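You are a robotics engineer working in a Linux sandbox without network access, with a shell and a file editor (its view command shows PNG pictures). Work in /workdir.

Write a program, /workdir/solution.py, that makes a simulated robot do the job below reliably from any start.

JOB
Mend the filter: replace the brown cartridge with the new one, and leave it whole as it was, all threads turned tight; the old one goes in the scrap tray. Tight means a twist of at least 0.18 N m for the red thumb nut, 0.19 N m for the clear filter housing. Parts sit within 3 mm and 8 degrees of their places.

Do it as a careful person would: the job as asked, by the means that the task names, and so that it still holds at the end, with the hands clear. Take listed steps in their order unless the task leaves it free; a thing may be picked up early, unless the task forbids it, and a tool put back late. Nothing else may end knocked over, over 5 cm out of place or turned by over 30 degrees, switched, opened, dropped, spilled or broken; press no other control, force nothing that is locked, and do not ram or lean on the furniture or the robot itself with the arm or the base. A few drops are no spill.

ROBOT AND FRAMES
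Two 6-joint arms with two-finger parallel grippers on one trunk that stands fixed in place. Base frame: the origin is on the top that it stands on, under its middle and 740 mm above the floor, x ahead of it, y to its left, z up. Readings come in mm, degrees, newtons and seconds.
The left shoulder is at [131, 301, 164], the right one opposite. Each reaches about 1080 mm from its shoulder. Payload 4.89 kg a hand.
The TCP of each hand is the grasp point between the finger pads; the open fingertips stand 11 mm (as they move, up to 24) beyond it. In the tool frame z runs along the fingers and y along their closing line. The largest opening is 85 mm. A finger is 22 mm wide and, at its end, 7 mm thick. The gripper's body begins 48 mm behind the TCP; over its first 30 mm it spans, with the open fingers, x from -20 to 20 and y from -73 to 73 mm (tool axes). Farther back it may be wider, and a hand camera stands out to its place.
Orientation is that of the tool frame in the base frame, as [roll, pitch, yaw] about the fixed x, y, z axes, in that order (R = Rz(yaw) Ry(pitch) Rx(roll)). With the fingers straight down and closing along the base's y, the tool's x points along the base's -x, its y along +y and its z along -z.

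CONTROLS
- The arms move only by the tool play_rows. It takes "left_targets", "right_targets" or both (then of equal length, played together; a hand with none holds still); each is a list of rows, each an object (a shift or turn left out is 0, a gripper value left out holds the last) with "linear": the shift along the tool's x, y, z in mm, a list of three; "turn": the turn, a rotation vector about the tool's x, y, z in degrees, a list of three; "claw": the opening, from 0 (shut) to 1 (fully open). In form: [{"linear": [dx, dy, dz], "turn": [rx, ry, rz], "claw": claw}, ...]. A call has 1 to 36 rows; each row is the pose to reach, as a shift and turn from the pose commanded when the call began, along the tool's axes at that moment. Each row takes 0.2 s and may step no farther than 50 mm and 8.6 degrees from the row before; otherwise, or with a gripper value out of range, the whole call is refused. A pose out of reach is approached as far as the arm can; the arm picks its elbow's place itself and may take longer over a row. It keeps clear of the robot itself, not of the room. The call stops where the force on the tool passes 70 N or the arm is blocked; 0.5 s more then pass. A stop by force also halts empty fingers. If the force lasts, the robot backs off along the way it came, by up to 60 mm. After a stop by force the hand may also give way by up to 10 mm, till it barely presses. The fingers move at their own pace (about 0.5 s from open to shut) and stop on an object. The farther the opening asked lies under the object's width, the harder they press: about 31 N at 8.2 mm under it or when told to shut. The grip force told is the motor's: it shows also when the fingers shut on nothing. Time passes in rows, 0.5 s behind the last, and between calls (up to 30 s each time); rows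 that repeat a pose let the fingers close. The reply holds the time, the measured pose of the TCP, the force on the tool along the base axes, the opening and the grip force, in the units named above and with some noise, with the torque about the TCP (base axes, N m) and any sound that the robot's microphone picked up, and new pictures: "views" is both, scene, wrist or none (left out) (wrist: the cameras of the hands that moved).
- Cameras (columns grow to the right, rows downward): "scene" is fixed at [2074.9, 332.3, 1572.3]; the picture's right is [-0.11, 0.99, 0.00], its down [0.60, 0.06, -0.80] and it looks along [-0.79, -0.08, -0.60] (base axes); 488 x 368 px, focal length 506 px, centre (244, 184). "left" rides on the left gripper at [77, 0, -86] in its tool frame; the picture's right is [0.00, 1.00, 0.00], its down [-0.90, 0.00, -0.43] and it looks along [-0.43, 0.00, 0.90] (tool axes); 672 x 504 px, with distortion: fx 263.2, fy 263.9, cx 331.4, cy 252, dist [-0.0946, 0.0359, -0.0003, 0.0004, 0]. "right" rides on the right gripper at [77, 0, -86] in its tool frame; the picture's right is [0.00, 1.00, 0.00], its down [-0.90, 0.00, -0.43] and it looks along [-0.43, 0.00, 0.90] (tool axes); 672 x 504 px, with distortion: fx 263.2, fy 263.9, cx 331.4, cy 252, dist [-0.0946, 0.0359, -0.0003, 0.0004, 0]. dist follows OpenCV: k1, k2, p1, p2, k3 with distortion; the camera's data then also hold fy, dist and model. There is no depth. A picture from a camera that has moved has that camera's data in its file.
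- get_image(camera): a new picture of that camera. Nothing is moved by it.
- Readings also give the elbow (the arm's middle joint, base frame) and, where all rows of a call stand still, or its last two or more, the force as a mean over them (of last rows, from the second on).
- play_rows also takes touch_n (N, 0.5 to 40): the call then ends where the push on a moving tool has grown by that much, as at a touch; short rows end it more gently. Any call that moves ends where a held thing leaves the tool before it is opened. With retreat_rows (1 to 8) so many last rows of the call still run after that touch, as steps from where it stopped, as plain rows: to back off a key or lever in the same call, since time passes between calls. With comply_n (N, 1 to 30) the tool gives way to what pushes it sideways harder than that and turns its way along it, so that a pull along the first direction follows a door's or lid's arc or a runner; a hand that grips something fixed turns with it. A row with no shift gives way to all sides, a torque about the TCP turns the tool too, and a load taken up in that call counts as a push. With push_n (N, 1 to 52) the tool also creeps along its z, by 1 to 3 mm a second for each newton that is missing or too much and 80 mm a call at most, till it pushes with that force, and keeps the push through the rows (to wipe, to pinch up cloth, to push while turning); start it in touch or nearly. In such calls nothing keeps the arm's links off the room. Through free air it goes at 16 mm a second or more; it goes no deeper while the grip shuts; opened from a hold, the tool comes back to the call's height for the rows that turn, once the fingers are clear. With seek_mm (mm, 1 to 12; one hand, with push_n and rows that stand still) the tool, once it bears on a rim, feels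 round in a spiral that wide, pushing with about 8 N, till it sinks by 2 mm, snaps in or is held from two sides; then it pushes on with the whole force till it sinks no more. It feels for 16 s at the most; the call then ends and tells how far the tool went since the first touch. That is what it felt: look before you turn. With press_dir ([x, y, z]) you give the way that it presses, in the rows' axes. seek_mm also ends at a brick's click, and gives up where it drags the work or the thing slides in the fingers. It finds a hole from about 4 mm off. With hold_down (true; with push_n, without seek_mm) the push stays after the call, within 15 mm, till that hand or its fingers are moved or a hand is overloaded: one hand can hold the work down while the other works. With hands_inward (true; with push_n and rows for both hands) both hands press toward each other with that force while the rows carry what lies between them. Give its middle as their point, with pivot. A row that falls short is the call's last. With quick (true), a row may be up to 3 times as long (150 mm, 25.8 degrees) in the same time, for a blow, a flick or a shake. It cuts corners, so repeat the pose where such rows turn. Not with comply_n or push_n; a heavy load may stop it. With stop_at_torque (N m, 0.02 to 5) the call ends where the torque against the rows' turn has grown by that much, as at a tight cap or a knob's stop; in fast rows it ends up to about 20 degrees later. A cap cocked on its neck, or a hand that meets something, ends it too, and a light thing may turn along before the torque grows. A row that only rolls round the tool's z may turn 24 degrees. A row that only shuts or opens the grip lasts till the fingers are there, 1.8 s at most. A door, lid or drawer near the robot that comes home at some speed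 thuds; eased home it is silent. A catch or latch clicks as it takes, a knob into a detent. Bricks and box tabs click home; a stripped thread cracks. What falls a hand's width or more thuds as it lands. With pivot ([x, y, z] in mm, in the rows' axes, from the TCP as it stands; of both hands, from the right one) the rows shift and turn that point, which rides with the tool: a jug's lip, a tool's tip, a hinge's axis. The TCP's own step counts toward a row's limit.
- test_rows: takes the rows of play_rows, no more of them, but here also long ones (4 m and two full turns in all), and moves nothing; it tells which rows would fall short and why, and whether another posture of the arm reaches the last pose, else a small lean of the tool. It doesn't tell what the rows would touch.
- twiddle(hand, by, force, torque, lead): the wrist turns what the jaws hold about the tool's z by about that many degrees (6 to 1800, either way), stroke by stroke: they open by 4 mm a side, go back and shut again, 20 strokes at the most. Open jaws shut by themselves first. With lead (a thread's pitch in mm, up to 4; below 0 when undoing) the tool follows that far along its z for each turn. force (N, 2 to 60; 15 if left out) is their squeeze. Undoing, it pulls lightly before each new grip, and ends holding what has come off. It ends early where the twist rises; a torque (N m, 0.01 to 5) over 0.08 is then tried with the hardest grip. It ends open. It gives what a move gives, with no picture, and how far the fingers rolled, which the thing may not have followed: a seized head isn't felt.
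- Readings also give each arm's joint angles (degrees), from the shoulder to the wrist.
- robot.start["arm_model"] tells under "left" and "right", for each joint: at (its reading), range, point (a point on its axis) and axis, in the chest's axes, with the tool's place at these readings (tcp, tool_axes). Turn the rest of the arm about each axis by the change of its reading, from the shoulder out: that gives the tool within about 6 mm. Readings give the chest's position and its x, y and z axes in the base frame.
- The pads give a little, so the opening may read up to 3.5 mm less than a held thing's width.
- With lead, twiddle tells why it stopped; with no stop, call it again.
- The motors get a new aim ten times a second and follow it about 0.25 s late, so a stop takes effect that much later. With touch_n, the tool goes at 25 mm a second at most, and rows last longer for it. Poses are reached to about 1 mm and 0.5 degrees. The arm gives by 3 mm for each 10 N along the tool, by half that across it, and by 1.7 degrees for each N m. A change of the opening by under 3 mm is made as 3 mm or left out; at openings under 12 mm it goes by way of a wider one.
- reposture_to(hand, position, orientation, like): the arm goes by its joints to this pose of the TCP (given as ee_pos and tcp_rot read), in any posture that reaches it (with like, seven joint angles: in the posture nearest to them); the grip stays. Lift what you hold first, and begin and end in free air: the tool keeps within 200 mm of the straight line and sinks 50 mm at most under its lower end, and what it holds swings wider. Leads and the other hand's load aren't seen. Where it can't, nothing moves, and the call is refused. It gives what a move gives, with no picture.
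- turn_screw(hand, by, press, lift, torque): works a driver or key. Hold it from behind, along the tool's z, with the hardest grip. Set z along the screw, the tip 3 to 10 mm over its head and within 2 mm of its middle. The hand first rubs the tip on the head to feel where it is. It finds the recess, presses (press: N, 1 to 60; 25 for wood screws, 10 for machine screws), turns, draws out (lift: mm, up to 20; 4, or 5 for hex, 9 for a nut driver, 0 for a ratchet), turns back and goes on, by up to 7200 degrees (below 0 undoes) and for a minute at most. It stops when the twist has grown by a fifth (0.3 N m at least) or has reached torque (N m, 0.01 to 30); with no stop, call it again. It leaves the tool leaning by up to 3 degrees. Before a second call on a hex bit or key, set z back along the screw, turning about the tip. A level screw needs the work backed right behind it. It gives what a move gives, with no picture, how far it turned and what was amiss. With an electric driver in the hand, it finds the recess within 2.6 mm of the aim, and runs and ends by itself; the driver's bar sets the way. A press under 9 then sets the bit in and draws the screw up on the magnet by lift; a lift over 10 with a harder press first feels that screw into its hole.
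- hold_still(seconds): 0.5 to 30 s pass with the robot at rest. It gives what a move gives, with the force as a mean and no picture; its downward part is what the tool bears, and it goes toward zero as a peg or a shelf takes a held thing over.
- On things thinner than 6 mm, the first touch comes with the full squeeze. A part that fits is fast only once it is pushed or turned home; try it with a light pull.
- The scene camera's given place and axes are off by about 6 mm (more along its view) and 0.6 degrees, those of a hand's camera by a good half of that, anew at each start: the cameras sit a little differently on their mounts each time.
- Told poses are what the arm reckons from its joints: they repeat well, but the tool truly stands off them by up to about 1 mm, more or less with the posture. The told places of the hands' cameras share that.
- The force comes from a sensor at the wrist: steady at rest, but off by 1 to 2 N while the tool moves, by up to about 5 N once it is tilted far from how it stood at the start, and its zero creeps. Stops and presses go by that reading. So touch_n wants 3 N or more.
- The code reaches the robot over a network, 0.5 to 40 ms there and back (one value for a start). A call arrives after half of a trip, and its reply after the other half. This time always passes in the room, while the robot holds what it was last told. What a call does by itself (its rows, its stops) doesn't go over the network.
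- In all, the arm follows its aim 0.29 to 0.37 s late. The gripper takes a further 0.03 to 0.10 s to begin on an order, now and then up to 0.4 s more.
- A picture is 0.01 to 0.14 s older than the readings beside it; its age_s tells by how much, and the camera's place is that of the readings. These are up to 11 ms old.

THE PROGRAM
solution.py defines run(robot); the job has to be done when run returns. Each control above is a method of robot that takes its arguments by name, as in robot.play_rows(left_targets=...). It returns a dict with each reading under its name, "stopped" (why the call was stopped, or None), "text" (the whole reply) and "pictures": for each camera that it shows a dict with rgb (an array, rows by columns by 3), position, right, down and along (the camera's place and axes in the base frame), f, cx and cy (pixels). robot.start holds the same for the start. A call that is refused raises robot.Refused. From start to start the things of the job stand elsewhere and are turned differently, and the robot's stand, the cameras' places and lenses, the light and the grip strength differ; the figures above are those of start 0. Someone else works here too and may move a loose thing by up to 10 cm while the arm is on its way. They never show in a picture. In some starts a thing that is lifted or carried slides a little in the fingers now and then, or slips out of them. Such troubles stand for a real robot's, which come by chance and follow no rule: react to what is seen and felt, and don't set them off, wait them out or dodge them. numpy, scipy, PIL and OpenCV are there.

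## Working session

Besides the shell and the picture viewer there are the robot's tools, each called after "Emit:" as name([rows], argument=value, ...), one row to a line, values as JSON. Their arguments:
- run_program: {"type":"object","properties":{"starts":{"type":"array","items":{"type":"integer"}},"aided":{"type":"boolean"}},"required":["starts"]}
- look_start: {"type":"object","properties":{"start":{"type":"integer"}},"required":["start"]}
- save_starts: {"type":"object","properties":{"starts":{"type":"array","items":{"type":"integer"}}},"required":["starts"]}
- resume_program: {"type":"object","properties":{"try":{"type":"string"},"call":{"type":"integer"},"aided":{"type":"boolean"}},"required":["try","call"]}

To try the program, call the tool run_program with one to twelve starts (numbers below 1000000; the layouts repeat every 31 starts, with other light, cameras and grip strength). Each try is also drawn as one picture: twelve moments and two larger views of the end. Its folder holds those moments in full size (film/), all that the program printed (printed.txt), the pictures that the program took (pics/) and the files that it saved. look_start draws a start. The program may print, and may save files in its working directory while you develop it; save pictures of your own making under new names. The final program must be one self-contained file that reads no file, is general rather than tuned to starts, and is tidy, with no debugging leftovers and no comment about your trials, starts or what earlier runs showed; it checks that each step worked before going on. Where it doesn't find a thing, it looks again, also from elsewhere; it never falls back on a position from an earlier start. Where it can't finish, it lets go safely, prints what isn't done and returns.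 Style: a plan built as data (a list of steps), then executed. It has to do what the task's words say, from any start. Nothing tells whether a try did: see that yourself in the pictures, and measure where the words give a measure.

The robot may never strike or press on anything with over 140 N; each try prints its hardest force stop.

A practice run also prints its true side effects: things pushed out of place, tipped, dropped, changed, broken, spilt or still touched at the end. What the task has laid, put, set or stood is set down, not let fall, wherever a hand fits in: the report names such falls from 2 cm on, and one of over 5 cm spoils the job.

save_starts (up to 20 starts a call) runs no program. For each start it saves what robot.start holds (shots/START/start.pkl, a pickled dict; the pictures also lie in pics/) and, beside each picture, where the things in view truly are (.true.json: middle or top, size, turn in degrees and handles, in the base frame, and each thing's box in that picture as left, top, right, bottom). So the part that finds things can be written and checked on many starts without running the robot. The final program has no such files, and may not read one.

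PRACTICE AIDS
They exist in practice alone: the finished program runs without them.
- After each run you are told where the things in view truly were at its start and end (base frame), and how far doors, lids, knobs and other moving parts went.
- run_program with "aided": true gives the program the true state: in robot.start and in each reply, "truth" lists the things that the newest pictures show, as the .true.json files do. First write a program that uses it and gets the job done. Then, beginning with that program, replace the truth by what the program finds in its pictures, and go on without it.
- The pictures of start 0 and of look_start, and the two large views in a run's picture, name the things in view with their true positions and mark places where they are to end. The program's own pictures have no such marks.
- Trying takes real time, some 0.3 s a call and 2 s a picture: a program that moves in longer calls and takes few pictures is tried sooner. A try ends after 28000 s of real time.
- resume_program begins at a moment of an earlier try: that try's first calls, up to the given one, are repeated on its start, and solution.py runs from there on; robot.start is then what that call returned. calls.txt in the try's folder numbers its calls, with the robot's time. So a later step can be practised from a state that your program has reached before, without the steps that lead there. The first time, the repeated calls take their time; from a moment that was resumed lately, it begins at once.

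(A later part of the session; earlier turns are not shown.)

```bash
cd /workdir && cat src/b2_find.py src/e_scene.py
```

```text
# --------------------------------------------------------------------------- finding things

class Leaflet:
    """The leaning board of instructions. `front` is the middle of its lower edge, `axes` its flat frame."""

    def __init__(self, front, yaw, half, sure):
        self.front, self.yaw, self.axes, self.half, self.sure = front, yaw, flat_axes(yaw), half, sure
        self.slope = self.leaning(LEAFLET_LEAN)
        self.length = LEAFLET[2] / math.cos(math.radians(LEAFLET_LEAN))

    def leaning(self, lean):
        """The frame of a plane that leans back so far: across, upward along it, and out of it."""
        sin, cos = math.sin(math.radians(lean)), math.cos(math.radians(lean))
        return self.axes @ np.array([[1, 0, 0], [0, sin, -cos], [0, cos, sin]])

    def solids(self):
        """The board, its foot, and the back of the props between the two."""
        inset, heel, lean, length = LEAFLET_PROPS
        back = self.leaning(lean)
        return [block(self.front + self.slope[:, 1] * self.length / 2, self.slope, [self.half, self.length / 2, 6]),
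                block(self.front + self.axes[:, 1] * LEAFLET[1] / 2, self.axes, [self.half, LEAFLET[1] / 2, 4]),
                block(self.front + self.axes[:, 1] * heel + back[:, 1] * length / 2, back,
                      [self.half - inset, length / 2, 2])]

    def outlooks(self):
        """Yield sets of poses, close together, from which a hand's camera sees the whole board."""
        for bearing, out in itertools.product((0, -30, 30), (400, 520)):
            yaw = self.yaw + 90 + bearing
            yield np.array([pose(self.front - out * heading(yaw) + side * heading(yaw + 90) + z * UP, yaw, 55)
                            for side, z in ((0, 450), (40, 450), (20, 490))])

    def hides(self, eye, points):
        a, b = (eye - self.front) @ self.slope, (points - self.front) @ self.slope
        share = a[2] / np.where(np.abs(a[2] - b[..., 2]) < 1e-6, 1e-6, a[2] - b[..., 2])
        hit = a + share[..., None] * (b - a)
        return ((share > 0) & (share < 1.02) & (np.abs(hit[..., 0]) < self.half)
                & (hit[..., 1] > 0) & (hit[..., 1] < self.length))


def find_leaflet(points):
    """The board as a leaning plane through the points of its print, or None. An end not seen is taken as far out."""
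    points = np.reshape(points, (-1, 3))
    points = points[(points[:, 2] > 40) & (points[:, 2] < LEAFLET[2] + 10) & (np.abs(points[:, :2]).max(1) < 1200)]
    points = points[np.unique(points // 30, axis=0, return_index=True)[1]]
    if len(points) < 14:
        return None
    slant = math.tan(math.radians(LEAFLET_LEAN))
    depth = lambda yaw: points @ heading(yaw + 90) - slant * points[:, 2]
    votes = [np.convolve(np.histogram(depth(yaw), np.arange(-2000, 2000, 4.0))[0], [1, 2, 2, 2, 1], "same")
             for yaw in range(360)]
    yaw, slot = np.unravel_index(np.argmax(votes), np.shape(votes))
    yaw, back = least_squares(lambda p: depth(p[0]) - p[1], [yaw, slot * 4.0 - 1998], loss="cauchy", f_scale=4).x
    along = np.sort(points[np.abs(depth(yaw) - back) < 10] @ heading(yaw))
    first = np.argmax(np.searchsorted(along, along + LEAFLET[0]) - np.arange(len(along)))
    along = along[first:np.searchsorted(along, along[first] + LEAFLET[0])]
    if len(along) < 14:
        return None
    low, high = along[1], along[-2]
    front = back * heading(yaw + 90) + (low + high) / 2 * heading(yaw)
    return Leaflet(front, yaw, LEAFLET[0] - (high - low) / 2, len(along) > 40 and high - low > 0.85 * LEAFLET[0])


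def level_grid(middle, span, step, z):
    ticks = np.arange(-(span // step), span // step + 1) * step
    x, y = np.meshgrid(middle[0] + ticks, middle[1] + ticks)
    return np.stack([x, y, np.full_like(x, z)], -1)


def edge_field(image):
    """Each pixel's edge direction as a doubled angle (cos, sin), of length near 1 on clear edges."""
    gx, gy = (cv2.Sobel(np.log(image + 12), cv2.CV_32F, *d, scale=1 / 8) for d in ((1, 0), (0, 1)))
    power = (gx * gx + gy * gy).sum(2) + 0.03 ** 2
    return (gx * gx - gy * gy).sum(2) / power, (2 * gx * gy).sum(2) / power


def evidence(view, part, grid, leaflet):
    """For each point of a level grid, how well the picture shows the part's face centred there (up to 1)."""
    step, pixels = grid[0, 1, 0] - grid[0, 0, 0], view.pixels(grid)
    seen = view.sample(pixels, view.clear) > 0.99
    if leaflet:
        seen &= ~leaflet.hides(view.eye, grid)
    image = view.sample(pixels, view.colour)
    x, y = np.moveaxis(level_grid((0, 0), part.radius + 12, step, 0)[..., :2], -1, 0)
    r, double = np.hypot(x, y), 2 * np.arctan2(y, x)
    mean = lambda values, weights, turn=1: cv2.filter2D((values * seen).astype(np.float32), -1,
                                                        (weights * turn / weights.sum()).astype(np.float32))
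    cos, sin = edge_field(image)

    def ring(radius):
        band = np.exp(-0.5 * ((r - radius) / (0.6 * step)) ** 2)
        return np.maximum(mean(cos, band, np.cos(double)) + mean(sin, band, np.sin(double)), 0)

    face = (r > part.bore + 2) & (r < part.radius - 2)
    fits = view.sample(pixels, view.likeness(part.colour))
    score = mean(fits, face) ** 2 * ring(part.radius)
    if part.colour == "white":
        grey = image.mean(2)
        dark = 1 - mean(grey, r < part.bore - 2) / (mean(grey, face) + 1)
        return np.sqrt(score) * ring(part.bore - 0.5) * np.clip(dark / 0.3, 0, 1)
    if part.colour == "black":
        return np.sqrt(score * ring(part.bore))
    return score * (1 - mean(fits, (r > part.radius + 6) & (r < part.radius + 12)))


def candidates(views, part, middle, span, foot, leaflet, step):
    """Places where the part may stand, the likeliest first, each with its evidence."""
    grid = level_grid(middle, span + part.radius + 12, step, foot + part.face)
    reach = np.ones((3, 3), np.uint8) if len(views) == 1 else np.ones((5, 5), np.uint8)
    total = sum(np.maximum(cv2.dilate(e, reach) * 0.9 + e * 0.1 - 0.15, 0)
                for e in (evidence(v, part, grid, leaflet) for v in views))
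    distance = lambda xy: np.hypot(grid[..., 0] - xy[0], grid[..., 1] - xy[1])
    total[distance(middle) > span] = 0
    found = []
    while total.max() > 0.1 and len(found) < 4:
        best = np.unravel_index(total.argmax(), total.shape)
        found.append((at(grid[best], foot), float(total[best])))
        total[distance(grid[best]) < 30] = 0
    return found


def side_evidence(view, part, middles, yaw, edges, fits):
    """For each of `middles`, how well the picture's edges and colours show the part on its side, top toward `yaw`."""
    axis, eye = heading(yaw), view.eye - middles
    toward, half, score = unit(eye - np.outer(eye @ axis, axis)), part.height / 2, np.zeros(len(middles))

    def skin(chosen, z, radius, degrees, side=1):
        near, around = toward[chosen, None], np.radians(degrees)[..., None]
        return (middles[chosen, None] + np.reshape(z, (-1, 1)) * axis
                + radius * (np.cos(around) * near * side + np.sin(around) * np.cross(axis, near)))

    colour = view.sample(view.pixels(skin(slice(None), max(half - 10, 0), part.width / 2, [-45, 0, 45])), fits).mean(1)
    chosen = colour > 0.5
    if chosen.any():
        flanks = [skin(chosen, np.linspace(0.12, 0.88, 7) * part.face - half, part.radius, a) for a in (-90, 90)]
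        ends = [skin(chosen, z, radius, np.linspace(-60, 60, 7), np.sign(z * (z - eye[chosen] @ axis))[:, None, None])
                for z, radius in ((-half, part.radius), (half, part.width / 2))]
        pixels = view.pixels(np.stack(flanks + ends, 1))
        x, y = np.moveaxis(unit(np.gradient(pixels, axis=2)), -1, 0)
        sides = (view.sample(pixels, edges) * np.stack([y * y - x * x, -2 * x * y], -1)).sum(-1).mean(-1)
        score[chosen] = (sides.mean(1) + sides.min(1)) / 2
    return score


def fallen(view, part, middles):
    """Where among `middles` the part may lie on its side, the likeliest first: (evidence, middle, yaw)."""
    fits, found = view.likeness(part.colour) * view.clear, []
    edges = np.stack(edge_field(view.colour), -1) * view.clear[..., None]
    blurred, step = 1.4 * cv2.GaussianBlur(edges, (0, 0), 1.5), 10 if part.bore else 4
    yaws = np.arange(0, 180 if part.bore else 360, step)
    scores = np.array([side_evidence(view, part, middles, yaw, blurred, fits) for yaw in yaws])
    while scores.max() > 0.2 and len(found) < 6:
        turn, spot = np.unravel_index(scores.argmax(), scores.shape)
        near = level_grid(middles[spot], 4, 1, middles[spot, 2]).reshape(-1, 3)
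        tries = [(side_evidence(view, part, near, yaw, edges, fits), yaw)
                 for yaw in yaws[turn] + step * np.linspace(-1, 1, 9)]
        score, yaw = max(tries, key=lambda t: t[0].max())
        found.append((score.max(), near[score.argmax()], yaw))
        scores[np.ix_(np.abs(wrap(yaws - yaw)) < 30, np.linalg.norm(middles - middles[spot], axis=1) < 15)] = 0
    return sorted(found, key=lambda f: -f[0])


def outline(part, eye):
    """Points on the part's round edges that are seen from `eye`, their tangents, and which are on the bore.

    All is in the part's own frame.
    """
    out = np.array([heading(a) for a in range(0, 360, 4)])
    facing = out @ eye > part.radius
    points = out * part.radius + np.where(facing, part.wall, part.face)[:, None] * UP
    if part.bore:
        rim = out[facing & (part.face > 20)]
        points = np.r_[points, np.r_[rim * part.radius, out[::3] * part.bore] + part.face * UP]
        out = np.r_[out, rim, out[::3]]
    else:
        knob = out * (part.width / 2 - 0.5) + part.height * UP
        passing = lambda p, z: np.hypot(*(p + (eye - p) * (z - p[:, 2:]) / (eye[2] - p[:, 2:]))[:, :2].T)
        free = np.r_[passing(points, part.height) > part.width / 2 + 3, passing(knob, part.face) > part.radius + 2]
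        points, out = np.r_[points, knob][free], np.r_[out, out][free]
    return points, np.cross(UP, out), np.hypot(points[:, 0], points[:, 1]) < part.radius / 2


def trace(view, part, foot, reach):
    """Look for the part's edges up to `reach` mm beside where they are expected.

    Gives a function that tells by how many mm a part at some place, its bore wider by some mm, misses them.
    """
    points, tangents, inner = outline(part, view.eye - foot)
    pixels = view.pixels(foot + points)
    along = unit(view.pixels(foot + points + tangents) - pixels)
    normals = np.c_[along[:, 1], -along[:, 0]]
    scale = np.linalg.norm(view.eye - foot - part.face * UP) / view.lens[0, 0]
    offsets = np.linspace(-1, 1, 61) * (reach / scale + 3)
    line = pixels[:, None] + offsets[:, None] * normals[:, None]
    profile = sum(view.sample(line + k * along[:, None], view.colour) for k in (-1, 0, 1)) / 3
    step = offsets[1] - offsets[0]
    slope = np.linalg.norm(gaussian_filter1d(profile, 0.4 / step, axis=1, order=1, mode="nearest"), axis=2) / step
    contrast = 100 * slope / (gaussian_filter1d(profile.mean(2), 2 / step, axis=1, mode="nearest") + 12)
    peak = np.arange(len(line)), np.argmax(contrast * np.exp(-0.5 * (offsets / (reach / scale)) ** 2), 1)
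    strength, beside = contrast[peak], offsets[peak[1]]
    for _ in range(3):
        ridge = np.maximum(slope - 0.5 * slope[peak][:, None], 0) * (np.abs(offsets - beside[:, None]) < 1.8)
        beside = (ridge @ offsets) / (ridge.sum(1) + 1e-9)
    edges = pixels + beside[:, None] * normals
    free = view.sample(edges + 2 * normals, view.clear) * view.sample(edges - 2 * normals, view.clear) > 0.99
    keep = free & (strength > 3) & (strength > 0.3 * contrast.max(1))
    weight = np.minimum(strength / 15, 1) * scale
    widen = np.cross(tangents, UP) * inner[:, None]

    def misses(place, wider):
        return (((view.pixels(place + points + wider * widen) - edges) * normals).sum(1) * weight)[keep]
    return misses


def measure(view, part, foot, slack):
    """Refine where the upright part is, within `slack` mm along x, y, z; tell the share of edges that agree."""
    shift = np.zeros(4)
    place = lambda p: foot + p[:3] * slack
    for reach in (4.0, 2.0, 1.2, 1.2):
        misses = trace(view, part, place(shift), reach)
        shift = least_squares(lambda p: np.r_[misses(place(p), p[3]), 0.8 * p], shift, loss="cauchy",
                              f_scale=reach / 4, bounds=([-1, -1, -1, -5], [1, 1, 1, 5])).x
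    agree = np.abs(misses(place(shift), shift[3])) < 0.6
    return place(shift), agree.sum() / len(outline(part, view.eye - foot)[0])


def measure_roughly(view, part, foot, lower=10.0):
    """As measure, for a part that may be a centimetre higher than `foot`, so much lower or, less likely, beside it."""
    best = measure(view, part, foot, (1.5, 1.5, 4))
    tries = [(z * UP, (1.5, 1.5, 4)) for z in (5, *-np.arange(5, lower + 1, 5))]
    for shift, slack in tries + [(6 * heading(a), (6, 6, 3)) for a in (0, 90, 180, 270)]:
        other = measure(view, part, foot + shift, slack)
        best = other if other[1] > best[1] + 0.1 else best
    return best


def colour_fit(view, part, foot):
    """How well what the picture shows of the part's face fits its colour, from 0 to 1."""
    points = np.array([foot + part.face * UP + 0.8 * part.radius * heading(a) for a in range(0, 360, 10)])
    shown = view.shows(points)
    return (view.sample(view.pixels(points), view.likeness(part.colour)) * shown).sum() / max(shown.sum(), 1)


def calibrate(sightings, axis):
    """From pictures (view, part) of parts that are screwed on: the filter's axis, the camera's mount, the mean miss."""
    fit, scale = np.r_[axis[:2], np.zeros(6)], np.array([3, 3, 3, 0.006, 0.006, 0.006])
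    places = []
    for view, part in sightings:
        found = candidates([view], part, axis, 25, part.seat, None, 1.0) or [(at(axis, part.seat), 0)]
        places.append(measure(view, part, found[0][0], (8, 8, 6))[0])
    for _ in range(3):
        traces = [trace(view, part, place, 1.5) for (view, part), place in zip(sightings, places)]

        def misses(p):
            for view, _ in sightings:
                view.remount(p[2:] * scale)
            return np.concatenate([t(at(p, part.seat), 0) for t, (_, part) in zip(traces, sightings)] + [1.5 * p[2:]])
        fit = least_squares(misses, fit, loss="soft_l1", f_scale=0.25).x
        miss = np.abs(misses(fit)).mean()
        places = [at(fit, part.seat) for _, part in sightings]
    return at(fit, 0), fit[2:] * scale, miss


def find_turn(views, axis):
    """How the filter's base is turned: by its straight edges, and the blue inlet on its back."""
    grid = level_grid(axis, 110, 1.5, PLATE[2])
    fields = []
    for view in views:
        pixels = view.pixels(grid)
        fields.append(np.stack(edge_field(view.sample(pixels, view.colour)), -1) * view.shows(grid)[..., None])
    field, blue = sum(fields), [v.likeness("blue") for v in views]
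    share = np.linspace(-0.85, 0.85, 30)
    sides = [np.c_[share * PLATE[0], np.full(30, s * PLATE[1]), 0 * share] for s in (-1, 1)]
< truncated lines 273-304 >
        x, y = np.moveaxis(np.abs(level_grid((0, 0), 125, step, 0) @ flat_axes(yaw))[..., :2], -1, 0)
        beyond = np.maximum(x - TRAY[0], y - TRAY[1])
        inside, around = (beyond < 0).astype(np.float32), ((beyond > 0) & (beyond < 25)).astype(np.float32)
        score = (cv2.filter2D(1.5 * red - 0.5 * seen, -1, inside) - cv2.filter2D(red, -1, around)) / inside.sum()
        score = np.where(far > span, 0, score - 0.02 * far / span)
        if score.max() > best[0]:
            best = score.max(), (at(grid.reshape(-1, 3)[score.argmax()], 0), yaw)
    return best[1]
# --------------------------------------------------------------------------- the table, and where there is room

YAWS = np.arange(0.0, 360.0, 10.0)
AMPLE, SCANT = 30.0, 6.0             # room that is enough, and the least that a move through free air may have


class Scene:
    """What is known of the things on the table."""

    def __init__(self):
        self.leaflet = self.axis = self.turn = self.tray = None
        self.place = {}              # of each part that is not in the hand: the middle of its underside
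        self.lying = {}              # of each part that has toppled: the way that its top points

    def on_rod(self, foot):
        return apart(foot, self.axis) < 12

    def in_tray(self, feet):
        return bool(self.tray) and block(self.tray[0], flat_axes(self.tray[1]), TRAY)(feet * [1, 1, 0]) < 0

    def level(self, feet):
        """The height of what a part would stand on there."""
        on_plate = block(self.axis, flat_axes(self.turn), PLATE)(feet * [1, 1, 0]) < 0
        return np.maximum(PLATE[2] * on_plate, TRAY_FLOOR * self.in_tray(feet))

    # ----- keeping track

    def vacant(self, foot, part):
        """Tell whether the part could stand or lie at `foot`."""
        taken = [self.axis] + [place for other, place in self.place.items() if other is not part]
        return abs(self.level(foot) - foot[2]) < 10 and all(apart(foot, place) > 30 for place in taken)

    def spy(self, view, part, middle, span):
        """Look for a loose part that stands round `middle` and note its place; tell whether it was seen."""
        for level in (0, PLATE[2]):
            for foot, score in candidates([view], part, middle, span, level, self.leaflet, 1.0 if span < 150 else 1.4):
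                if score > 0.3 and self.vacant(foot, part):
                    foot, agree = measure(view, part, at(foot, self.level(foot)), (6, 6, 0))
                    if agree > 0.35:
                        self.place[part] = foot
                        self.lying.pop(part, None)
                        return True
        return False

    def spy_lying(self, view, part, middle, span):
        """As spy, for a part that lies on its side."""
        feet = level_grid(middle, span, 3, 0).reshape(-1, 3)
        feet[:, 2] = self.level(feet)
        feet = feet[view.shows(feet) & ~(self.leaflet.hides(view.eye, feet) if self.leaflet else np.False_)]
        for score, centre, yaw in fallen(view, part, feet + part.radius * UP):
            if score > 0.6 and self.vacant(centre - part.radius * UP, part):
                self.place[part], self.lying[part] = centre - part.radius * UP, yaw
                return True
        return False

    def rise_on_rod(self, view, part):
        """How far over its seat the part is seen on the rod, or None."""
        foot, agree = measure_roughly(view, part, at(self.axis, part.seat + part.thread / 2))
        if agree < 0.3 or apart(foot, self.axis) > 5 or colour_fit(view, part, foot) < 0.3:
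            return None
        if part.thread:
            foot, _ = measure(view, part, at(self.axis, foot[2]), (0, 0, 5))
        return foot[2] - part.seat

    def spy_tray(self, view, middle, span):
        tray = find_tray([view], middle, span, self.leaflet)
        self.tray = tray or self.tray
        return bool(tray)

    # ----- room

    def solids(self, but=None, stack=True):
        """All that is in the way, but for what stands right at the place `but`, with or without the filter's parts."""
        solids = TRUNK + (self.leaflet.solids() if self.leaflet else [])
        other = lambda foot: but is None or apart(foot, but) > 12
        if self.turn is not None:
            axes = flat_axes(self.turn)
            foot, mouth = (self.axis + axes @ at(p, TAP[2] / 2) for p in TAP[:2])
            lean = math.degrees(math.atan2(mouth[1] - foot[1], mouth[0] - foot[0]))
            solids += [block((foot + mouth) / 2, flat_axes(lean), [apart(foot, mouth) / 2 + 7, 7, TAP[2] / 2])]
            if other(self.axis):
                solids += [block(self.axis, axes, PLATE), block(self.axis, axes, [PLATE[0] + 18, 12, 6]),
                           post(self.axis + axes @ INLET, 22, 0, 22), post(self.axis, 7, 0, ROD_TOP)]
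        if self.tray:
            middle, axes = self.tray[0], flat_axes(self.tray[1])
            for s in (-1, 1):
                solids += [block(middle + s * (TRAY[0] - 2) * axes[:, 0], axes, [2, TRAY[1], TRAY[2]]),
                           block(middle + s * (TRAY[1] - 2) * axes[:, 1], axes, [TRAY[0], 2, TRAY[2]])]
        return solids + [body(part, foot, self.lying.get(part)) for part, foot in self.place.items()
                         if other(foot) and (stack or not self.on_rod(foot))]

    def hover(self, part, foot):
        """The place over `foot` to which the part is lifted before it is carried off."""
        return at(foot, ROD_TOP + 30 if self.on_rod(foot) else self.level(foot) + part.lift)

    def rooms(self, linkage, solids, part, foot):
        """For each of YAWS, the room that the hand has on its way down to a part at `foot`."""
        feet = np.linspace(foot, self.hover(part, foot), 5)
        poses = np.array([pose(f, yaw, part.tilt, part.held) for yaw in YAWS for f in feet])
        return linkage.room(poses, solids, hand_balls(part.opening)).reshape(len(YAWS), -1).min(1)

    def grip_for(self, linkage, solids, part, foot):
        """The part with its usual grip or, if it is hemmed in, with the grip that has most room."""
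        room = lambda grip: self.rooms(linkage, solids, grip, foot).max()
        return part if self.on_rod(foot) or room(part) > SCANT else max([part, *part.odd_grips()], key=room)

    def side_grips(self, linkage, solids, part):
        """Yield the merit, the grip and the hand's pose for each way to take a part that lies on its side."""
        middle, yaw = self.place[part] + part.radius * UP, self.lying[part]
        for grips, bonus in ((part.righting_grips(middle, yaw), AMPLE), (part.shifting_grips(middle, yaw), 0)):
            for rank, (grip, goal) in enumerate(grips):
                way = between(goal, raised(goal, grip.lift), 15, 8)
                room = linkage.room(way, solids, hand_balls(grip.opening)).min()
                if room > -3:
                    yield min(room, AMPLE) - rank / 2 + bonus * (room > 2), grip, goal

    def stroke(self, linkage, others):
        """The yaws (low, high) between which the hand can roll over the filter, and its room there."""
        solids = self.solids(self.axis) + others
        rooms = np.minimum(*(self.rooms(linkage, solids, p, at(self.axis, p.seat)) for p in (HOUSING, NUT)))
        for count in (18, 15, 12, 9, 6):
            least = np.min([np.roll(rooms, -k) for k in range(count + 1)], 0)
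            beside = np.minimum(np.roll(least, 2), np.roll(least, -2))
            first = np.argmax(np.minimum(least, 60) + 0.2 * beside.clip(0, 60))
            if least[first] > min(0.7 * AMPLE, rooms.max() - 3):
                break
        return YAWS[first], YAWS[first] + 10 * count, least[first]

    def duties(self, linkage, others):
        """Yield the grip, the place and the rooms for all that the hand may still have to reach."""
        places = [(part, at(self.axis, part.seat)) for part in (NEW, SPACER)]
        places += [(part, foot) for part, foot in self.place.items()
                   if not self.on_rod(foot) and part is not OLD and part not in self.lying]
        for part, foot in places + ([(OLD, at(self.tray[0], TRAY_FLOOR))] if self.tray else []):
            solids = self.solids(foot, False) + others
            grip = self.grip_for(linkage, solids, part, foot)
            yield grip, foot, self.rooms(linkage, solids, grip, foot)

    def spot(self, linkage, others, part, grip_now, shunned):
        """A bare place near the filter for the part to wait, which leaves room for all the other work."""
        duties, solids = list(self.duties(linkage, others)), self.solids() + others
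        grid = level_grid(self.axis, 280, 20, 0).reshape(-1, 3)
        far, free = np.hypot(*(grid - self.axis)[:, :2].T), bareness(solids, grid) - part.radius
        usable = (far < 270) & (far > (165 if part is HOUSING else 100)) & (free > 25)
        toward_edge = np.maximum((grid - self.axis) @ heading(self.turn - 90) - 130, 0)
        best = (-np.inf, None)
        for i in sorted(np.flatnonzero(usable), key=lambda i: far[i] - 2 * min(free[i], 60) + toward_edge[i]):
            if self.in_tray(grid[i]) or any(apart(grid[i], p) < 50 for p in shunned):
                continue
            score = min(AMPLE, *(roomiest(self.rooms(linkage, solids, g, grid[i])) for g in {part, grip_now}))
            for grip, foot, rooms in duties:
                if score > best[0] and apart(foot, grid[i]) < 300:
                    after = roomiest(np.minimum(rooms, self.rooms(linkage, [body(part, grid[i])], grip, foot)))
                    score = min(score, after if after < roomiest(rooms) - 1 else AMPLE)
            best = max(best, (score, grid[i]), key=lambda b: b[0])
            if score >= AMPLE:
                break
        if best[0] < SCANT:
            raise Trouble(f"there is no room to set the {part.name} down")
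        return best[1]


def body(part, foot, lying=None):
    if lying is None:
        return post(foot, part.radius + 1, foot[2], foot[2] + part.height)
    return block(foot + part.radius * UP, flat_axes(lying), [part.height / 2, part.radius, part.radius])


def bareness(solids, feet):
    """How far the nearest solid is from places on the table."""
    return np.min([solid(feet + z * UP) for solid in solids for z in (4, 30, 100)], 0)


def roomiest(rooms):
    """The best room that holds for three neighbouring yaws."""
    return np.min([np.roll(rooms, k) for k in (-1, 0, 1)], 0).max()


def way_out(linkage, start, solids, balls):
    """Poses, the given one first, that lead step by step up out of a tight place."""
    steps = np.array(list(itertools.product((0, -3, 3), (0, -3, 3), (0, 4), (0, -3, 3), (0, -2, 2))), float)
    way = [start]
    for _ in range(40):
        rooms = linkage.room(way[-1] + steps, solids, balls)
        best = np.argmax(rooms + 2 * steps[:, 2] * (rooms > SCANT - 2) - 0.01 * np.abs(steps).sum(1))
        if rooms[0] > 2 * SCANT or best == 0:
            break
        way.append(way[-1] + steps[best])
    return way


def route(linkage, start, goal, solids, balls):
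    """The corners of a short way with room, or None. The goal's yaw may be changed by a full turn."""
    leave, arrive = (way_out(linkage, p, solids, balls) for p in (start, goal))
    start, goal = leave[-1], arrive[-1]
    turn, dice = wrap(goal[3] - start[3]), np.random.default_rng(0)
    plain, detours = [], []
    for end in (np.r_[goal[:3], start[3] + t, goal[4]] for t in (turn, turn - math.copysign(360, turn))):
        plain.append([end])
        for lift in (0, 50, 100, 170, 250):
            a, b = (raised(p, max(start[2], end[2]) + lift - p[2]) for p in (start, end))
            plain.append([a, b, end])
            for spread in (40, 110, 110) * 9:
                corner = a + dice.uniform(0, 1, 2)[[0, 0, 0, 1, 1]] * (b - a)
                corner[:2] += dice.normal(0, spread, 2)
                detours += [[a, corner, b, end], [a, corner, end], [corner, b, end]]
    ends = linkage.room(np.array([start, goal]), solids, balls)
    length = lambda way: np.linalg.norm(np.diff([start, *way], axis=0) * [1, 1, 1, 3, 3], axis=1).sum()
    most, best = SCANT, None
    for way in sorted(plain + detours, key=lambda way: length(way) + 150 * (not any(way is w for w in plain))):
        way = [b for a, b in zip([start] + way, way) if np.abs(b - a).max() > 1 or b is way[-1]]
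        poses = np.concatenate([between(a, b, 12, 8) for a, b in zip([start] + way, way)])
        if linkage.solve(poses)[0].all():
            rooms = linkage.room(poses, solids, balls)
            at_ends = np.minimum(*(room - 2 + np.linalg.norm(poses[:, :3] - p[:3], axis=1) / 25
                                   for p, room in zip((start, goal), ends)))
            least = rooms[rooms < at_ends].min(initial=AMPLE)
            if least > most:
                most, best = least, way
            if most >= 0.8 * AMPLE:
                break
    return best and leave[1:] + best + [p + best[-1] - goal for p in arrive[-2::-1]]


def retreat(arm, swing, solids):
    """The corners of a way on which the arm folds up and points toward `swing`, or None if it has no room for that."""
    linkage, swings = arm.linkage, np.linspace(arm.linkage.swing(arm.told), swing, 6)
    for reaches in ([300] * 6, [480] * 4 + [400, 300]):
        way = np.array([linkage.aloft(aim, out) for aim, out in zip(swings, reaches)])
        way[:, 3] += 360 * round((arm.told[3] - way[0, 3]) / 360)
        poses = np.concatenate([between(a, b, 20, 8) for a, b in zip([arm.told, *way], way)])
        rooms = linkage.room(poses, solids, hand_balls(OPEN))
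        if rooms.min() > min(AMPLE / 2, rooms[0] - 4):
            return way
    return None


def arrange(scene, worker, idle):
    """How well the worker can do the job, and the way on which the idle arm then gets out of its road."""
    linkage, solids = worker.linkage, scene.solids()
    duties = list(scene.duties(linkage, []))
    swings = [linkage.swing(worker.told)] + [linkage.swing(pose(foot, 0)) for _, foot, _ in duties]
    sweep = np.array([linkage.aloft(swing, 480) for swing in np.linspace(min(swings), max(swings), 20)])
    passages = linkage.room(sweep, scene.leaflet.solids() if scene.leaflet else [], hand_balls(OPEN))
    pinch = max(min(AMPLE / 2, passages[0], passages[-1]) - passages.min(), 0)
    best = (-np.inf, None)
    for outward in range(-30, 151, 30) if scene.leaflet else (-idle.linkage.sense * idle.linkage.swing(idle.told),):
        way = retreat(idle, -idle.linkage.sense * outward, solids + linkage.solids(worker.told))
        if way is not None:
            others = idle.linkage.solids(way[-1])
            low, high, room = scene.stroke(linkage, others)
            rooms = [room] + [np.minimum(r, scene.rooms(linkage, others, p, foot)).max() for p, foot, r in duties]
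            cramp = 40 * np.exp(-np.maximum(rooms, -60) / 15).sum() + 10 * pinch
            best = max(best, ((high - low) / 30 - abs(outward - 70) / 50 - cramp, way), key=lambda b: b[0])
    return best
```

```bash
cd /workdir && cat src/f_job.py src/g_plan.py
```

```text
# --------------------------------------------------------------------------- the work

class Job:
    def __init__(self, robot):
        self.arms = [Arm(robot, side) for side in ("left", "right")]
        self.arm = self.idle = None
        self.scene = Scene()
        self.views = []              # overviews of the table
        self.points = []             # points in space that they show
        self.sightings = []          # close pictures of the screwed-on parts, for the camera's calibration
        self.part = None             # the part that is being dealt with
        self.grip = self.held = None     # how it is taken, and the middle of its underside in the tool's frame
        self.loaded = False
        self.mishaps = []            # the hand's poses at which something went wrong in this step
        self.spots = []              # the places on the table that were tried in this step

    # ----- getting about

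    def others(self):
        return self.idle.linkage.solids(self.idle.told)

    def foot(self):
        """Where the underside of the part in the fingers is, or would be."""
        return self.arm.tcp + self.arm.axes @ self.held

    def aim(self, foot):
        """The pose, turned as the hand is, that has the part in the fingers at `foot`."""
        return pose(foot, self.arm.told[3], self.grip.tilt, self.held)

    def go(self, goals, gap=None, least=SCANT):
        """Take the hand to the first of these poses that has room and can be reached; tell whether there was one."""
        arm, solids = self.arm, self.scene.solids() + self.others()
        balls = hand_balls(gap or arm.gap)
        if self.loaded:
            balls = np.r_[balls, load_balls(self.grip, self.held)]
        for goal in goals:
            if arm.linkage.room(goal[None], solids, balls)[0] > least:
                way = route(arm.linkage, arm.told, goal, solids, balls)
                if way:
                    arm.follow(way, gap)
                    return True
        return False

    def working_grip(self):
        """The grip as it counts for the way down to a place: a load comes from no lower than usual."""
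        return replace(self.grip, lift=max(self.grip.lift, self.part.lift)) if self.loaded else self.grip

    def rooms(self, foot):
        """For each of YAWS, the room that the hand has on its way down to `foot`."""
        return self.scene.rooms(self.arm.linkage, self.scene.solids(foot) + self.others(), self.working_grip(), foot)

    def distrust(self, point, yaws):
        """What counts against turning the hand so at a place where that has gone wrong before."""
        return sum(15 * (apart(p, point) < 40) * (np.abs(wrap(yaws - p[3])) < 35) for p in self.mishaps)

    def go_over(self, foot):
        """Bring the hand over `foot`, turned so that it has room to go down."""
        linkage, rooms = self.arm.linkage, self.rooms(foot)
        hover = self.scene.hover(self.working_grip(), foot)
        poses = np.array([pose(hover, yaw, self.grip.tilt, self.held) for yaw in YAWS])
        merit = np.min([rooms, np.roll(rooms, 1) + 8, np.roll(rooms, -1) + 8, np.full(len(YAWS), 1.3 * AMPLE)], 0)
        merit -= np.abs(linkage.solve(poses)[1] - linkage.solve(self.arm.told[None])[1]) / 40
        merit -= self.distrust(foot, YAWS)
        goals = [poses[i] for i in np.argsort(-merit) if rooms[i] > min(SCANT, max(rooms.max() - 2, -3))]
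        if not self.go(goals[:5], None if self.loaded else self.grip.opening, -3):
            raise Trouble(f"the hand has no free way with the {self.part.name}")

    def free_below(self, foot):
        """Tell whether the hand, turned as it is, still has about as much room to go down as it could have."""
        rooms = self.rooms(foot)
        return rooms[round(self.arm.told[3] / 10) % len(YAWS)] > min(SCANT, rooms.max()) - 4

    def rise(self):
        """Take the hand straight up till what is in the fingers is clear; tell whether nothing held it back."""
        top = self.scene.hover(self.grip, self.foot())[2]
        return any(self.arm.line(raised(self.arm.told, max(top - self.foot()[2], 0)), mm=12, touch_n=15)
                   for _ in range(2))

    # ----- getting to know the table

    def scan(self, arm, poses):
        """Take pictures from poses close together, and fit the leaflet anew to all that is not the robot itself."""
        views = []
        for p in poses:
            arm.follow([p])
            views.append(arm.look())
        points, robot = textured_points(views), TRUNK + [s for a in self.arms for s in a.linkage.solids(a.told)]
        self.points += list(points[np.min([solid(points) for solid in robot], 0) > 10])
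        self.views += views[::2]
        self.scene.leaflet = find_leaflet(self.points)

    def overlook(self, arm, other, turn, tilt):
        """Scan the table from high up, the arm pointing as it does and reaching out as far as it has room."""
        linkage, solids = arm.linkage, self.scene.solids() + other.linkage.solids(other.told)
        for out in (480, 430, 380):
            wrists = [linkage.wrist_at(linkage.swing(arm.told), out - back, z)
                      for back, z in ((0, 700), (50, 700), (80, 745))]
            yaw = 180 + turn + math.degrees(math.atan2(wrists[0][1], wrists[0][0] + 400))
            poses = np.array([pose(wrist, yaw, tilt, (0, 0, -linkage.tool)) for wrist in wrists])
            rooms = linkage.room(np.r_[between(arm.told, poses[0], 20, 8), poses], solids, hand_balls(OPEN))
            if rooms.min() > min(2 * SCANT, rooms[0] - 2):
                self.scan(arm, poses)
                break

    def survey(self):
        """Look round till the things on the table are found."""
        scene = self.scene
        for turn, tilts in ((0, (5, 50)), (45, (25, 55)), (-45, (25, 55))):
            for (arm, other), tilt in itertools.product((self.arms, self.arms[::-1]), tilts):
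                self.overlook(arm, other, turn, tilt)
            filters = self.views and candidates(self.views, HOUSING, (250, 0), 600, HOUSING.seat, scene.leaflet, 2.5)
            if filters and filters[0][1] > 0.6:
                self.set_axis(filters[0][0])
                if self.take_stock() and scene.leaflet:
                    return
        if scene.axis is None:
            raise Trouble("the filter is not to be seen")

    def measure_leaflet(self):
        """A leaflet that was seen only in part is looked at again, from in front of it."""
        scene = self.scene
        for arm, other in (self.arms, self.arms[::-1]):
            if scene.leaflet and not scene.leaflet.sure:
                self.arm, self.idle, home = arm, other, arm.told
                for poses in scene.leaflet.outlooks():
                    room = arm.linkage.room(poses, scene.solids() + self.others(), hand_balls(OPEN))
                    if room.min() > AMPLE and self.go(poses[:1]):
                        self.scan(arm, arm.told + poses - poses[0])
                        self.go([home])
                        break

    def set_axis(self, axis):
        scene = self.scene
        mounted = [part for part, foot in scene.place.items() if scene.on_rod(foot)]
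        scene.axis = at(axis, 0)
        for part in mounted or (HOUSING, NUT, DISC, CARBON, SPACER, OLD):
            scene.place[part] = at(axis, part.seat)

    def take_stock(self):
        """Find the base's turn, the tray and the new cartridge in the overviews; tell whether all are there."""
        scene = self.scene
        scene.turn = find_turn(self.views, scene.axis)
        scene.tray = find_tray(self.views, scene.axis, 500, scene.leaflet) or scene.tray
        found = [foot for foot, score in candidates(self.views, NEW, scene.axis, 400, 0, scene.leaflet, 1.6)
                 if score > 0.55 and apart(foot, scene.axis) > PLATE[1] + 15]
        if found:
            scene.place[NEW] = found[0]
        return bool(scene.tray and found)

    def choose_arm(self):
        """One arm does the work; the other one is put out of its way."""
        options = [(*arrange(self.scene, worker, idle), worker, idle) for worker, idle in (self.arms, self.arms[::-1])]
        _, way, self.arm, self.idle = max(options, key=lambda option: option[0])
        if way is None:
            raise Trouble("neither arm has room to work")
        self.idle.follow(way)

    def measure_filter(self):
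        """Look at the housing's cap from several sides: that gives both its axis and the camera's true place."""
        scene = self.scene
        low, high, _ = scene.stroke(self.arm.linkage, self.others())
        middle = (low + high) / 2
        self.sightings = []
        self.calibrate(HOUSING, ((high, 0, 330), (middle, 20, 370), (low, 0, 330), (low, 0, 235), (middle, 25, 250),
                                 (middle, 0, 235), (high, 0, 235)))
        self.views += [view for view, _ in self.sightings]
        self.take_stock()
        if NEW not in scene.place:
            self.search(NEW, scene.axis)
        if not scene.tray:
            self.search_tray(scene.axis)

    def measure_nut(self):
        """The nut on its rod, seen from close by, refines the calibration for things between the fingers."""
        low, high, _ = self.scene.stroke(self.arm.linkage, self.others())
        self.calibrate(NUT, ((high, 0, 200), (high, 0, 180), (low, 0, 180), (low, 0, 200)))

    def calibrate(self, part, outlooks):
        """Picture the part from poses (yaw, tilt, height) over the filter, and fit axis and camera to all sightings."""
        sightings, again = list(self.sightings), len(self.mishaps)
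        for yaw, tilt, z in outlooks:
            if self.go([pose(at(self.scene.axis, z + 8 * again), yaw, tilt / (1 + again))], 70):
                sightings.append((self.arm.look(), part))
        if len(sightings) < 4:
            raise Trouble("the hand has no room to look at the filter")
        axis, mount, miss = calibrate(sightings, self.scene.axis)
        if miss > 0.7:
            raise Trouble("the pictures of the filter don't agree")
        self.arm.mount, self.sightings = mount, sightings
        self.set_axis(axis)

    # ----- keeping track

    def look(self):
        """Take a picture, and note from it how the load sits in the fingers and where the loose things near by are."""
        scene, view = self.scene, self.arm.look()
        if self.loaded:
            self.check_hold()
            if self.grip is self.part:
                foot, _ = measure_roughly(view, self.part, view.tcp + view.tool @ self.part.held, self.part.overlap)
                self.held = (foot - view.tcp) @ view.tool
            view.hide_part(self.grip, self.foot())
        if scene.tray and apart(scene.tray[0], view.tcp) < 220 and view.shows(scene.tray[0][None])[0]:
            scene.spy_tray(view, scene.tray[0], 120)
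        for part, foot in list(scene.place.items()):
            if part not in (self.part, *scene.lying) and not scene.on_rod(foot) and apart(foot, view.tcp) < 200:
                scene.spy(view, part, foot, 115)
        return view

    def spy(self, view, part, middle, span):
        """Look for a loose part, standing or toppled, and note its place; tell whether it was seen."""
        ways = (self.scene.spy, self.scene.spy_lying)
        return any(way(view, part, middle, span) for way in ways[::-1 if part in self.scene.lying else 1])

    def look_about(self, middle):
        """Yield pictures of the table round a place: first from right over it, then from farther out."""
        tilt, gap = (self.grip.tilt, None) if self.loaded else (15, OPEN)
        for out, z in ((0, 260), (160, 320), (320, 380)):
            for bearing in self.arm.told[3] + np.arange(0, 360, 72):
                point = at(middle + out * heading(bearing), z)
                if self.go([pose(point, bearing + turn, tilt) for turn in ((180, 90, -90, 0) if out else (0,))], gap):
                    yield self.look()

    def search(self, part, middle):
        scene = self.scene
        for view in self.look_about(middle):
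            rise = scene.rise_on_rod(view, part) if part is self.part and apart(middle, scene.axis) < 50 else None
            if rise is not None:
                scene.place[part] = at(scene.axis, part.seat + np.clip(rise, 0, part.thread))
                scene.lying.pop(part, None)
            if rise is not None or self.spy(view, part, view.tcp, 260):
                return
        raise Trouble(f"the {part.name} is not to be seen")

    def search_tray(self, middle):
        if not any(self.scene.spy_tray(view, view.tcp, 300) for view in self.look_about(middle)):
            raise Trouble("the scrap tray is not to be seen")

    # ----- taking

    def move(self, part, put):
        """Take a part with its usual grip and put it somewhere. One that is held otherwise is first set aside."""
        self.part = part
        for _ in range(5):
            if self.loaded:
                self.aside()
            if put is Job.into_tray and self.scene.in_tray(self.scene.place[part]):
                return None
            self.take()
            if self.grip is part:
                return put(self)
        raise Trouble(f"the {part.name} can't be taken the right way")

    def take(self):
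        part, scene = self.part, self.scene
        if part.thread and scene.on_rod(scene.place[part]):
            self.unscrew()
        else:
            self.reach_down(self.approach())
            self.close()
        foot, start, self.loaded = scene.place.pop(part), self.arm.told, True
        scene.lying.pop(part, None)
        if not self.rise():
            self.arm.descend(start, ROD_TOP, 6)
            self.let_go(foot)
            raise Trouble(f"the {part.name} is stuck")
        self.check_hold()

    def approach(self):
        """Go over the part, see where exactly it is, and give the pose that grips it."""
        part, scene = self.part, self.scene
        for _ in range(5):
            foot = scene.place[part]
            goal = self.over_lying(foot) if part in scene.lying else self.over_standing(foot)
            if goal is not None:
                return goal
        raise Trouble(f"the {part.name} doesn't stay in its place")

    def still_at(self, foot):
        """Look at the part again. After a mishap it may be hidden from here, having just been seen from elsewhere."""
        if not self.spy(self.look(), self.part, foot, 115) and not self.mishaps:
            raise Trouble(f"the {self.part.name} is not where it was")
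        return apart(self.scene.place[self.part], foot) < 10

    def over_standing(self, foot):
        part, scene = self.part, self.scene
        self.grip = scene.grip_for(self.arm.linkage, scene.solids(foot) + self.others(), part, foot)
        self.held = self.grip.held
        self.go_over(foot)
        if scene.on_rod(foot) or self.still_at(foot) and part not in scene.lying and self.free_below(scene.place[part]):
            return self.aim(scene.place[part])
        return None

    def over_lying(self, foot):
        part, scene, arm = self.part, self.scene, self.arm
        ways = lambda: scene.side_grips(arm.linkage, scene.solids(foot) + self.others(), part)
        for _, grip, goal in sorted(ways(), key=lambda way: self.distrust(foot, way[2][3]) - way[0])[:8]:
            if self.go([raised(goal, grip.lift)], grip.opening, -3):
                break
        else:
            raise Trouble(f"the hand has no room to pick up the toppled {part.name}")
        self.grip, self.held = grip, grip.held
        if self.still_at(foot) and part in scene.lying:
            for _, other, goal in ways():
                turn = wrap(goal[3] - arm.told[3])
                if other == grip and abs(turn) < 15:
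                    return np.r_[goal[:3], arm.told[3] + turn, goal[4]]
        return None

    def reach_down(self, goal):
        if not self.arm.descend(goal, 57, 6):
            raise Trouble(f"the fingers met something on their way to the {self.part.name}")

    def close(self):
        self.arm.fingers(0)
        if not self.holds():
            raise Trouble(f"the fingers did not close on the {self.part.name}")

    def holds(self):
        return abs(self.arm.gap - self.grip.width) < 3.5

    def check_hold(self):
        if not self.holds():
            raise Trouble(f"the {self.part.name} slipped out of the fingers")

    # ----- putting

    def let_go(self, foot):
        self.arm.fingers(self.grip.opening)
        self.scene.place[self.part], self.loaded = foot, False

    def lower(self, foot, careful, force, leeway):
        """Lower the load toward `foot` till it bears on something; tell whether that is at `foot`'s height."""
        free = self.arm.descend(self.aim(foot - 9 * UP), careful + 9, force)
        self.check_hold()
        if abs(self.foot()[2] - foot[2]) > leeway:
            self.look()
        return not free and abs(self.foot()[2] - foot[2]) <= leeway

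    def set_down(self, foot):
        if not self.lower(foot, 45, 4, 8):
            raise Trouble(f"the {self.part.name} did not come to stand")
        self.let_go(at(self.foot(), foot[2]))
        self.rise()
        if not self.spy(self.look(), self.part, foot, 115):
            self.search(self.part, foot)

    def aside(self):
        scene, part = self.scene, self.part
        foot = scene.spot(self.arm.linkage, self.others(), part, self.working_grip(), self.spots)
        self.spots.append(foot)
        self.go_over(foot)
        self.look()
        if bareness(scene.solids(), foot) < part.radius + 8 or not self.free_below(foot):
            raise Trouble(f"the place for the {part.name} is no longer free")
        self.set_down(foot)

    def into_tray(self):
        scene = self.scene
        for attempt in range(4):
            foot = at(scene.tray[0], TRAY_FLOOR)
            self.go_over(foot)
            if not scene.spy_tray(self.look(), foot, 130) and not attempt:
                self.search_tray(foot)
            elif apart(scene.tray[0], foot) < 12 and self.free_below(foot):
                self.set_down(foot)
                if scene.in_tray(scene.place[self.part]):
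                    return
                break
        raise Trouble(f"the {self.part.name} did not get into the tray")

    def onto_rod(self):
        part, scene = self.part, self.scene
        rest = at(scene.axis, part.seat + part.thread)
        self.go_over(rest)
        self.look()
        seated = self.lower(rest, ROD_TOP + 8 - rest[2], 6, part.leeway)
        for _ in range(3):
            if not seated and self.foot()[2] > rest[2]:
                self.arm.play(np.array([self.arm.told] * 3), push_n=8, seek_mm=3,
                              press_dir=(-UP @ self.arm.axes).tolist())
                seated = self.lower(at(self.foot(), rest[2]), ROD_TOP, 6, part.leeway)
        if not seated:
            raise Trouble(f"the {part.name} does not go onto the rod")
        self.let_go(at(rest, part.seat))
        if part.thread:
            self.screw_on()
        rise = scene.rise_on_rod(self.arm.look(), part)
        if rise is None or rise > part.leeway:
            raise Trouble(f"the {part.name} does not sit in its place")
        self.rise()

    # ----- threads

    def on_thread(self, rise, yaw):
        """The pose that grips the part when it is `rise` over its seat."""
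        return pose(at(self.scene.axis, self.part.seat + rise), yaw, 0, self.part.held)

    def rolling(self):
        """The yaws (low, high) for strokes over the filter, as the hand is turned now."""
        linkage = self.arm.linkage
        low, high, _ = self.scene.stroke(linkage, self.others())
        for turn in 360 * (round((self.arm.told[3] - (low + high) / 2) / 360) + np.array([0, -1, 1])):
            goal = np.r_[self.arm.told[:3], (low + high) / 2 + turn, 0]
            if linkage.solve(between(self.arm.told, goal, 20, 8))[0].all():
                return low + turn, high + turn
        raise Trouble("the wrist can't turn over the filter")

    def unscrew(self):
        """Turn the part off its thread stroke by stroke, and end holding it."""
        arm, part, foot = self.arm, self.part, self.scene.place[self.part]
        self.grip, self.held = part, part.held
        first = foot[2] - part.seat
        low, _, _ = self.scene.stroke(arm.linkage, self.others())
        if not self.go([self.on_thread(first + 35, low)], part.opening, 0):
            raise Trouble(f"the hand has no free way to the {part.name}")
        low, high = self.rolling()
        lead = part.pitch * (high - low) / 360
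        self.reach_down(self.aim(foot))
        for turned in np.arange(first, 2.5 * part.thread, lead):
            rise = min(turned, part.thread)
            arm.line(self.on_thread(rise, low), deg=20)
            self.close()
            if turned == first > part.thread - 1 and self.comes_free():
                return
            arm.line(self.on_thread(rise + lead + 0.5, high), deg=12)
            if turned + lead > part.thread - 1 and self.comes_free():
                return
            arm.fingers(part.width + 14)
        raise Trouble(f"the {part.name} does not come off its thread")

    def comes_free(self):
        """Pull lightly: a part that is still on its thread holds the hand down."""
        arm, before = self.arm, self.arm.tcp[2]
        arm.play(np.array([raised(arm.told, 3)] * 3))
        return arm.tcp[2] - before > 1.5 and arm.line(raised(arm.told, 8), mm=2, touch_n=6)

    def screw_on(self):
        """Turn the part, which rests on its thread between the open fingers, till it is tight."""
        arm, part = self.arm, self.part
        low, high = self.rolling()
        lead, rise = part.pitch * (high - low) / 360, part.thread
        for _ in range(math.ceil(1.5 * part.thread / lead) + 2):
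            arm.line(self.on_thread(max(rise, 0), high), deg=20)
            self.close()
            before = arm.tcp[2]
            arm.line(self.on_thread(max(rise, 0) - lead - 0.7, low), deg=12 if rise > lead + 1 or part is NUT else 6,
                     stop_at_torque=0.1)
            rise, stiff = rise - before + arm.tcp[2], arm.stopped
            arm.fingers(part.width + 14)
            if stiff and rise < part.thread / 2:
                return self.tighten(low, high)
        raise Trouble(f"the {part.name} does not take its thread")

    def tighten(self, low, high):
        """Turn on in small steps till the wrist feels well over the twist that is asked for."""
        arm, part, most = self.arm, self.part, 0.0
        for _ in range(4):
            arm.line(self.on_thread(0, high), deg=20)
            arm.rest()
            zero = arm.twist
            self.close()
            while arm.told[3] > low and most < part.tight + 0.11:
                arm.play(np.array([arm.told - [0, 0, 0, 3 if part is HOUSING else 5, 0]] * 2))
                most = max(most, arm.twist - zero)
            arm.fingers(part.width + 14)
            if most > part.tight + 0.06:
                return
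        raise Trouble(f"the {part.name} does not get tight")

    # ----- mishaps, and the end

    def get_clear(self):
        """Note a part that is gone from the fingers, open them unless they carry one, and take the hand up."""
        if self.loaded and not self.holds():
            self.let_go(at(self.foot(), self.scene.level(self.foot())))
        elif not self.loaded:
            self.arm.fingers(max(self.grip.opening, self.arm.gap + 8))
        self.rise()

    def recover(self):
        """After a mishap, get clear and find out where the part is."""
        self.mishaps.append((self.arm or self.arms[0]).told.copy())
        if self.part and self.grip:
            self.get_clear()
            if not self.loaded:
                self.search(self.part, self.scene.place[self.part])

    def perform(self, step, arguments):
        """Carry out one step of the plan; after a mishap, sort things out and try again."""
        self.part, self.grip, self.mishaps, self.spots = None, None, [], []
        for attempt in range(ATTEMPTS):
            try:
                if attempt:
                    self.recover()
                return step(self, *arguments)
            except (Trouble, ValueError) as trouble:
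                print(f"Trouble: {trouble}.")
        raise Trouble(f"it did not work in {ATTEMPTS} attempts")

    def withdraw(self):
        self.go([raised(self.arm.told, up) for up in (120, 80, 40)], OPEN)

    def lay_down(self):
        """Lower the load onto whatever is under it, and let go."""
        self.arm.descend(self.aim(at(self.foot(), -7)), 400, 4)
        self.let_go(self.foot())

    def give_up(self):
        """Set down what the hand carries, and take the hand away."""
        if self.grip:
            with suppress(Trouble):
                self.get_clear()
            for action in (self.aside, self.lay_down):
                with suppress(Trouble):
                    if self.loaded:
                        action()
            with suppress(Trouble):
                self.withdraw()
# --------------------------------------------------------------------------- the plan

ATTEMPTS = 6
PLAN = [
    ("look round", Job.survey),
    ("measure the leaflet", Job.measure_leaflet),
    ("choose the working arm", Job.choose_arm),
    ("measure the filter", Job.measure_filter),
    ("unscrew the housing and set it aside", Job.move, HOUSING, Job.aside),
    ("measure the nut", Job.measure_nut),
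    ("unscrew the nut and set it aside", Job.move, NUT, Job.aside),
    ("set the disc aside", Job.move, DISC, Job.aside),
    ("set the carbon block aside", Job.move, CARBON, Job.aside),
    ("set the spacer aside", Job.move, SPACER, Job.aside),
    ("put the brown cartridge in the scrap tray", Job.move, OLD, Job.into_tray),
    ("put the new cartridge on", Job.move, NEW, Job.onto_rod),
    ("put the spacer back", Job.move, SPACER, Job.onto_rod),
    ("put the carbon block back", Job.move, CARBON, Job.onto_rod),
    ("put the disc back", Job.move, DISC, Job.onto_rod),
    ("screw the nut on tight", Job.move, NUT, Job.onto_rod),
    ("screw the housing on tight", Job.move, HOUSING, Job.onto_rod),
    ("take the hand away", Job.withdraw),
]


def run(robot):
    job = Job(robot)
    for number, (name, step, *arguments) in enumerate(PLAN):
        try:
            job.perform(step, arguments)
        except Trouble as trouble:
            print(f"Stopped: {trouble}.")
            job.give_up()
            print("Not done:", "; ".join(entry[0] for entry in PLAN[number:]) + ".")
            return
        print("Done:", name)
```

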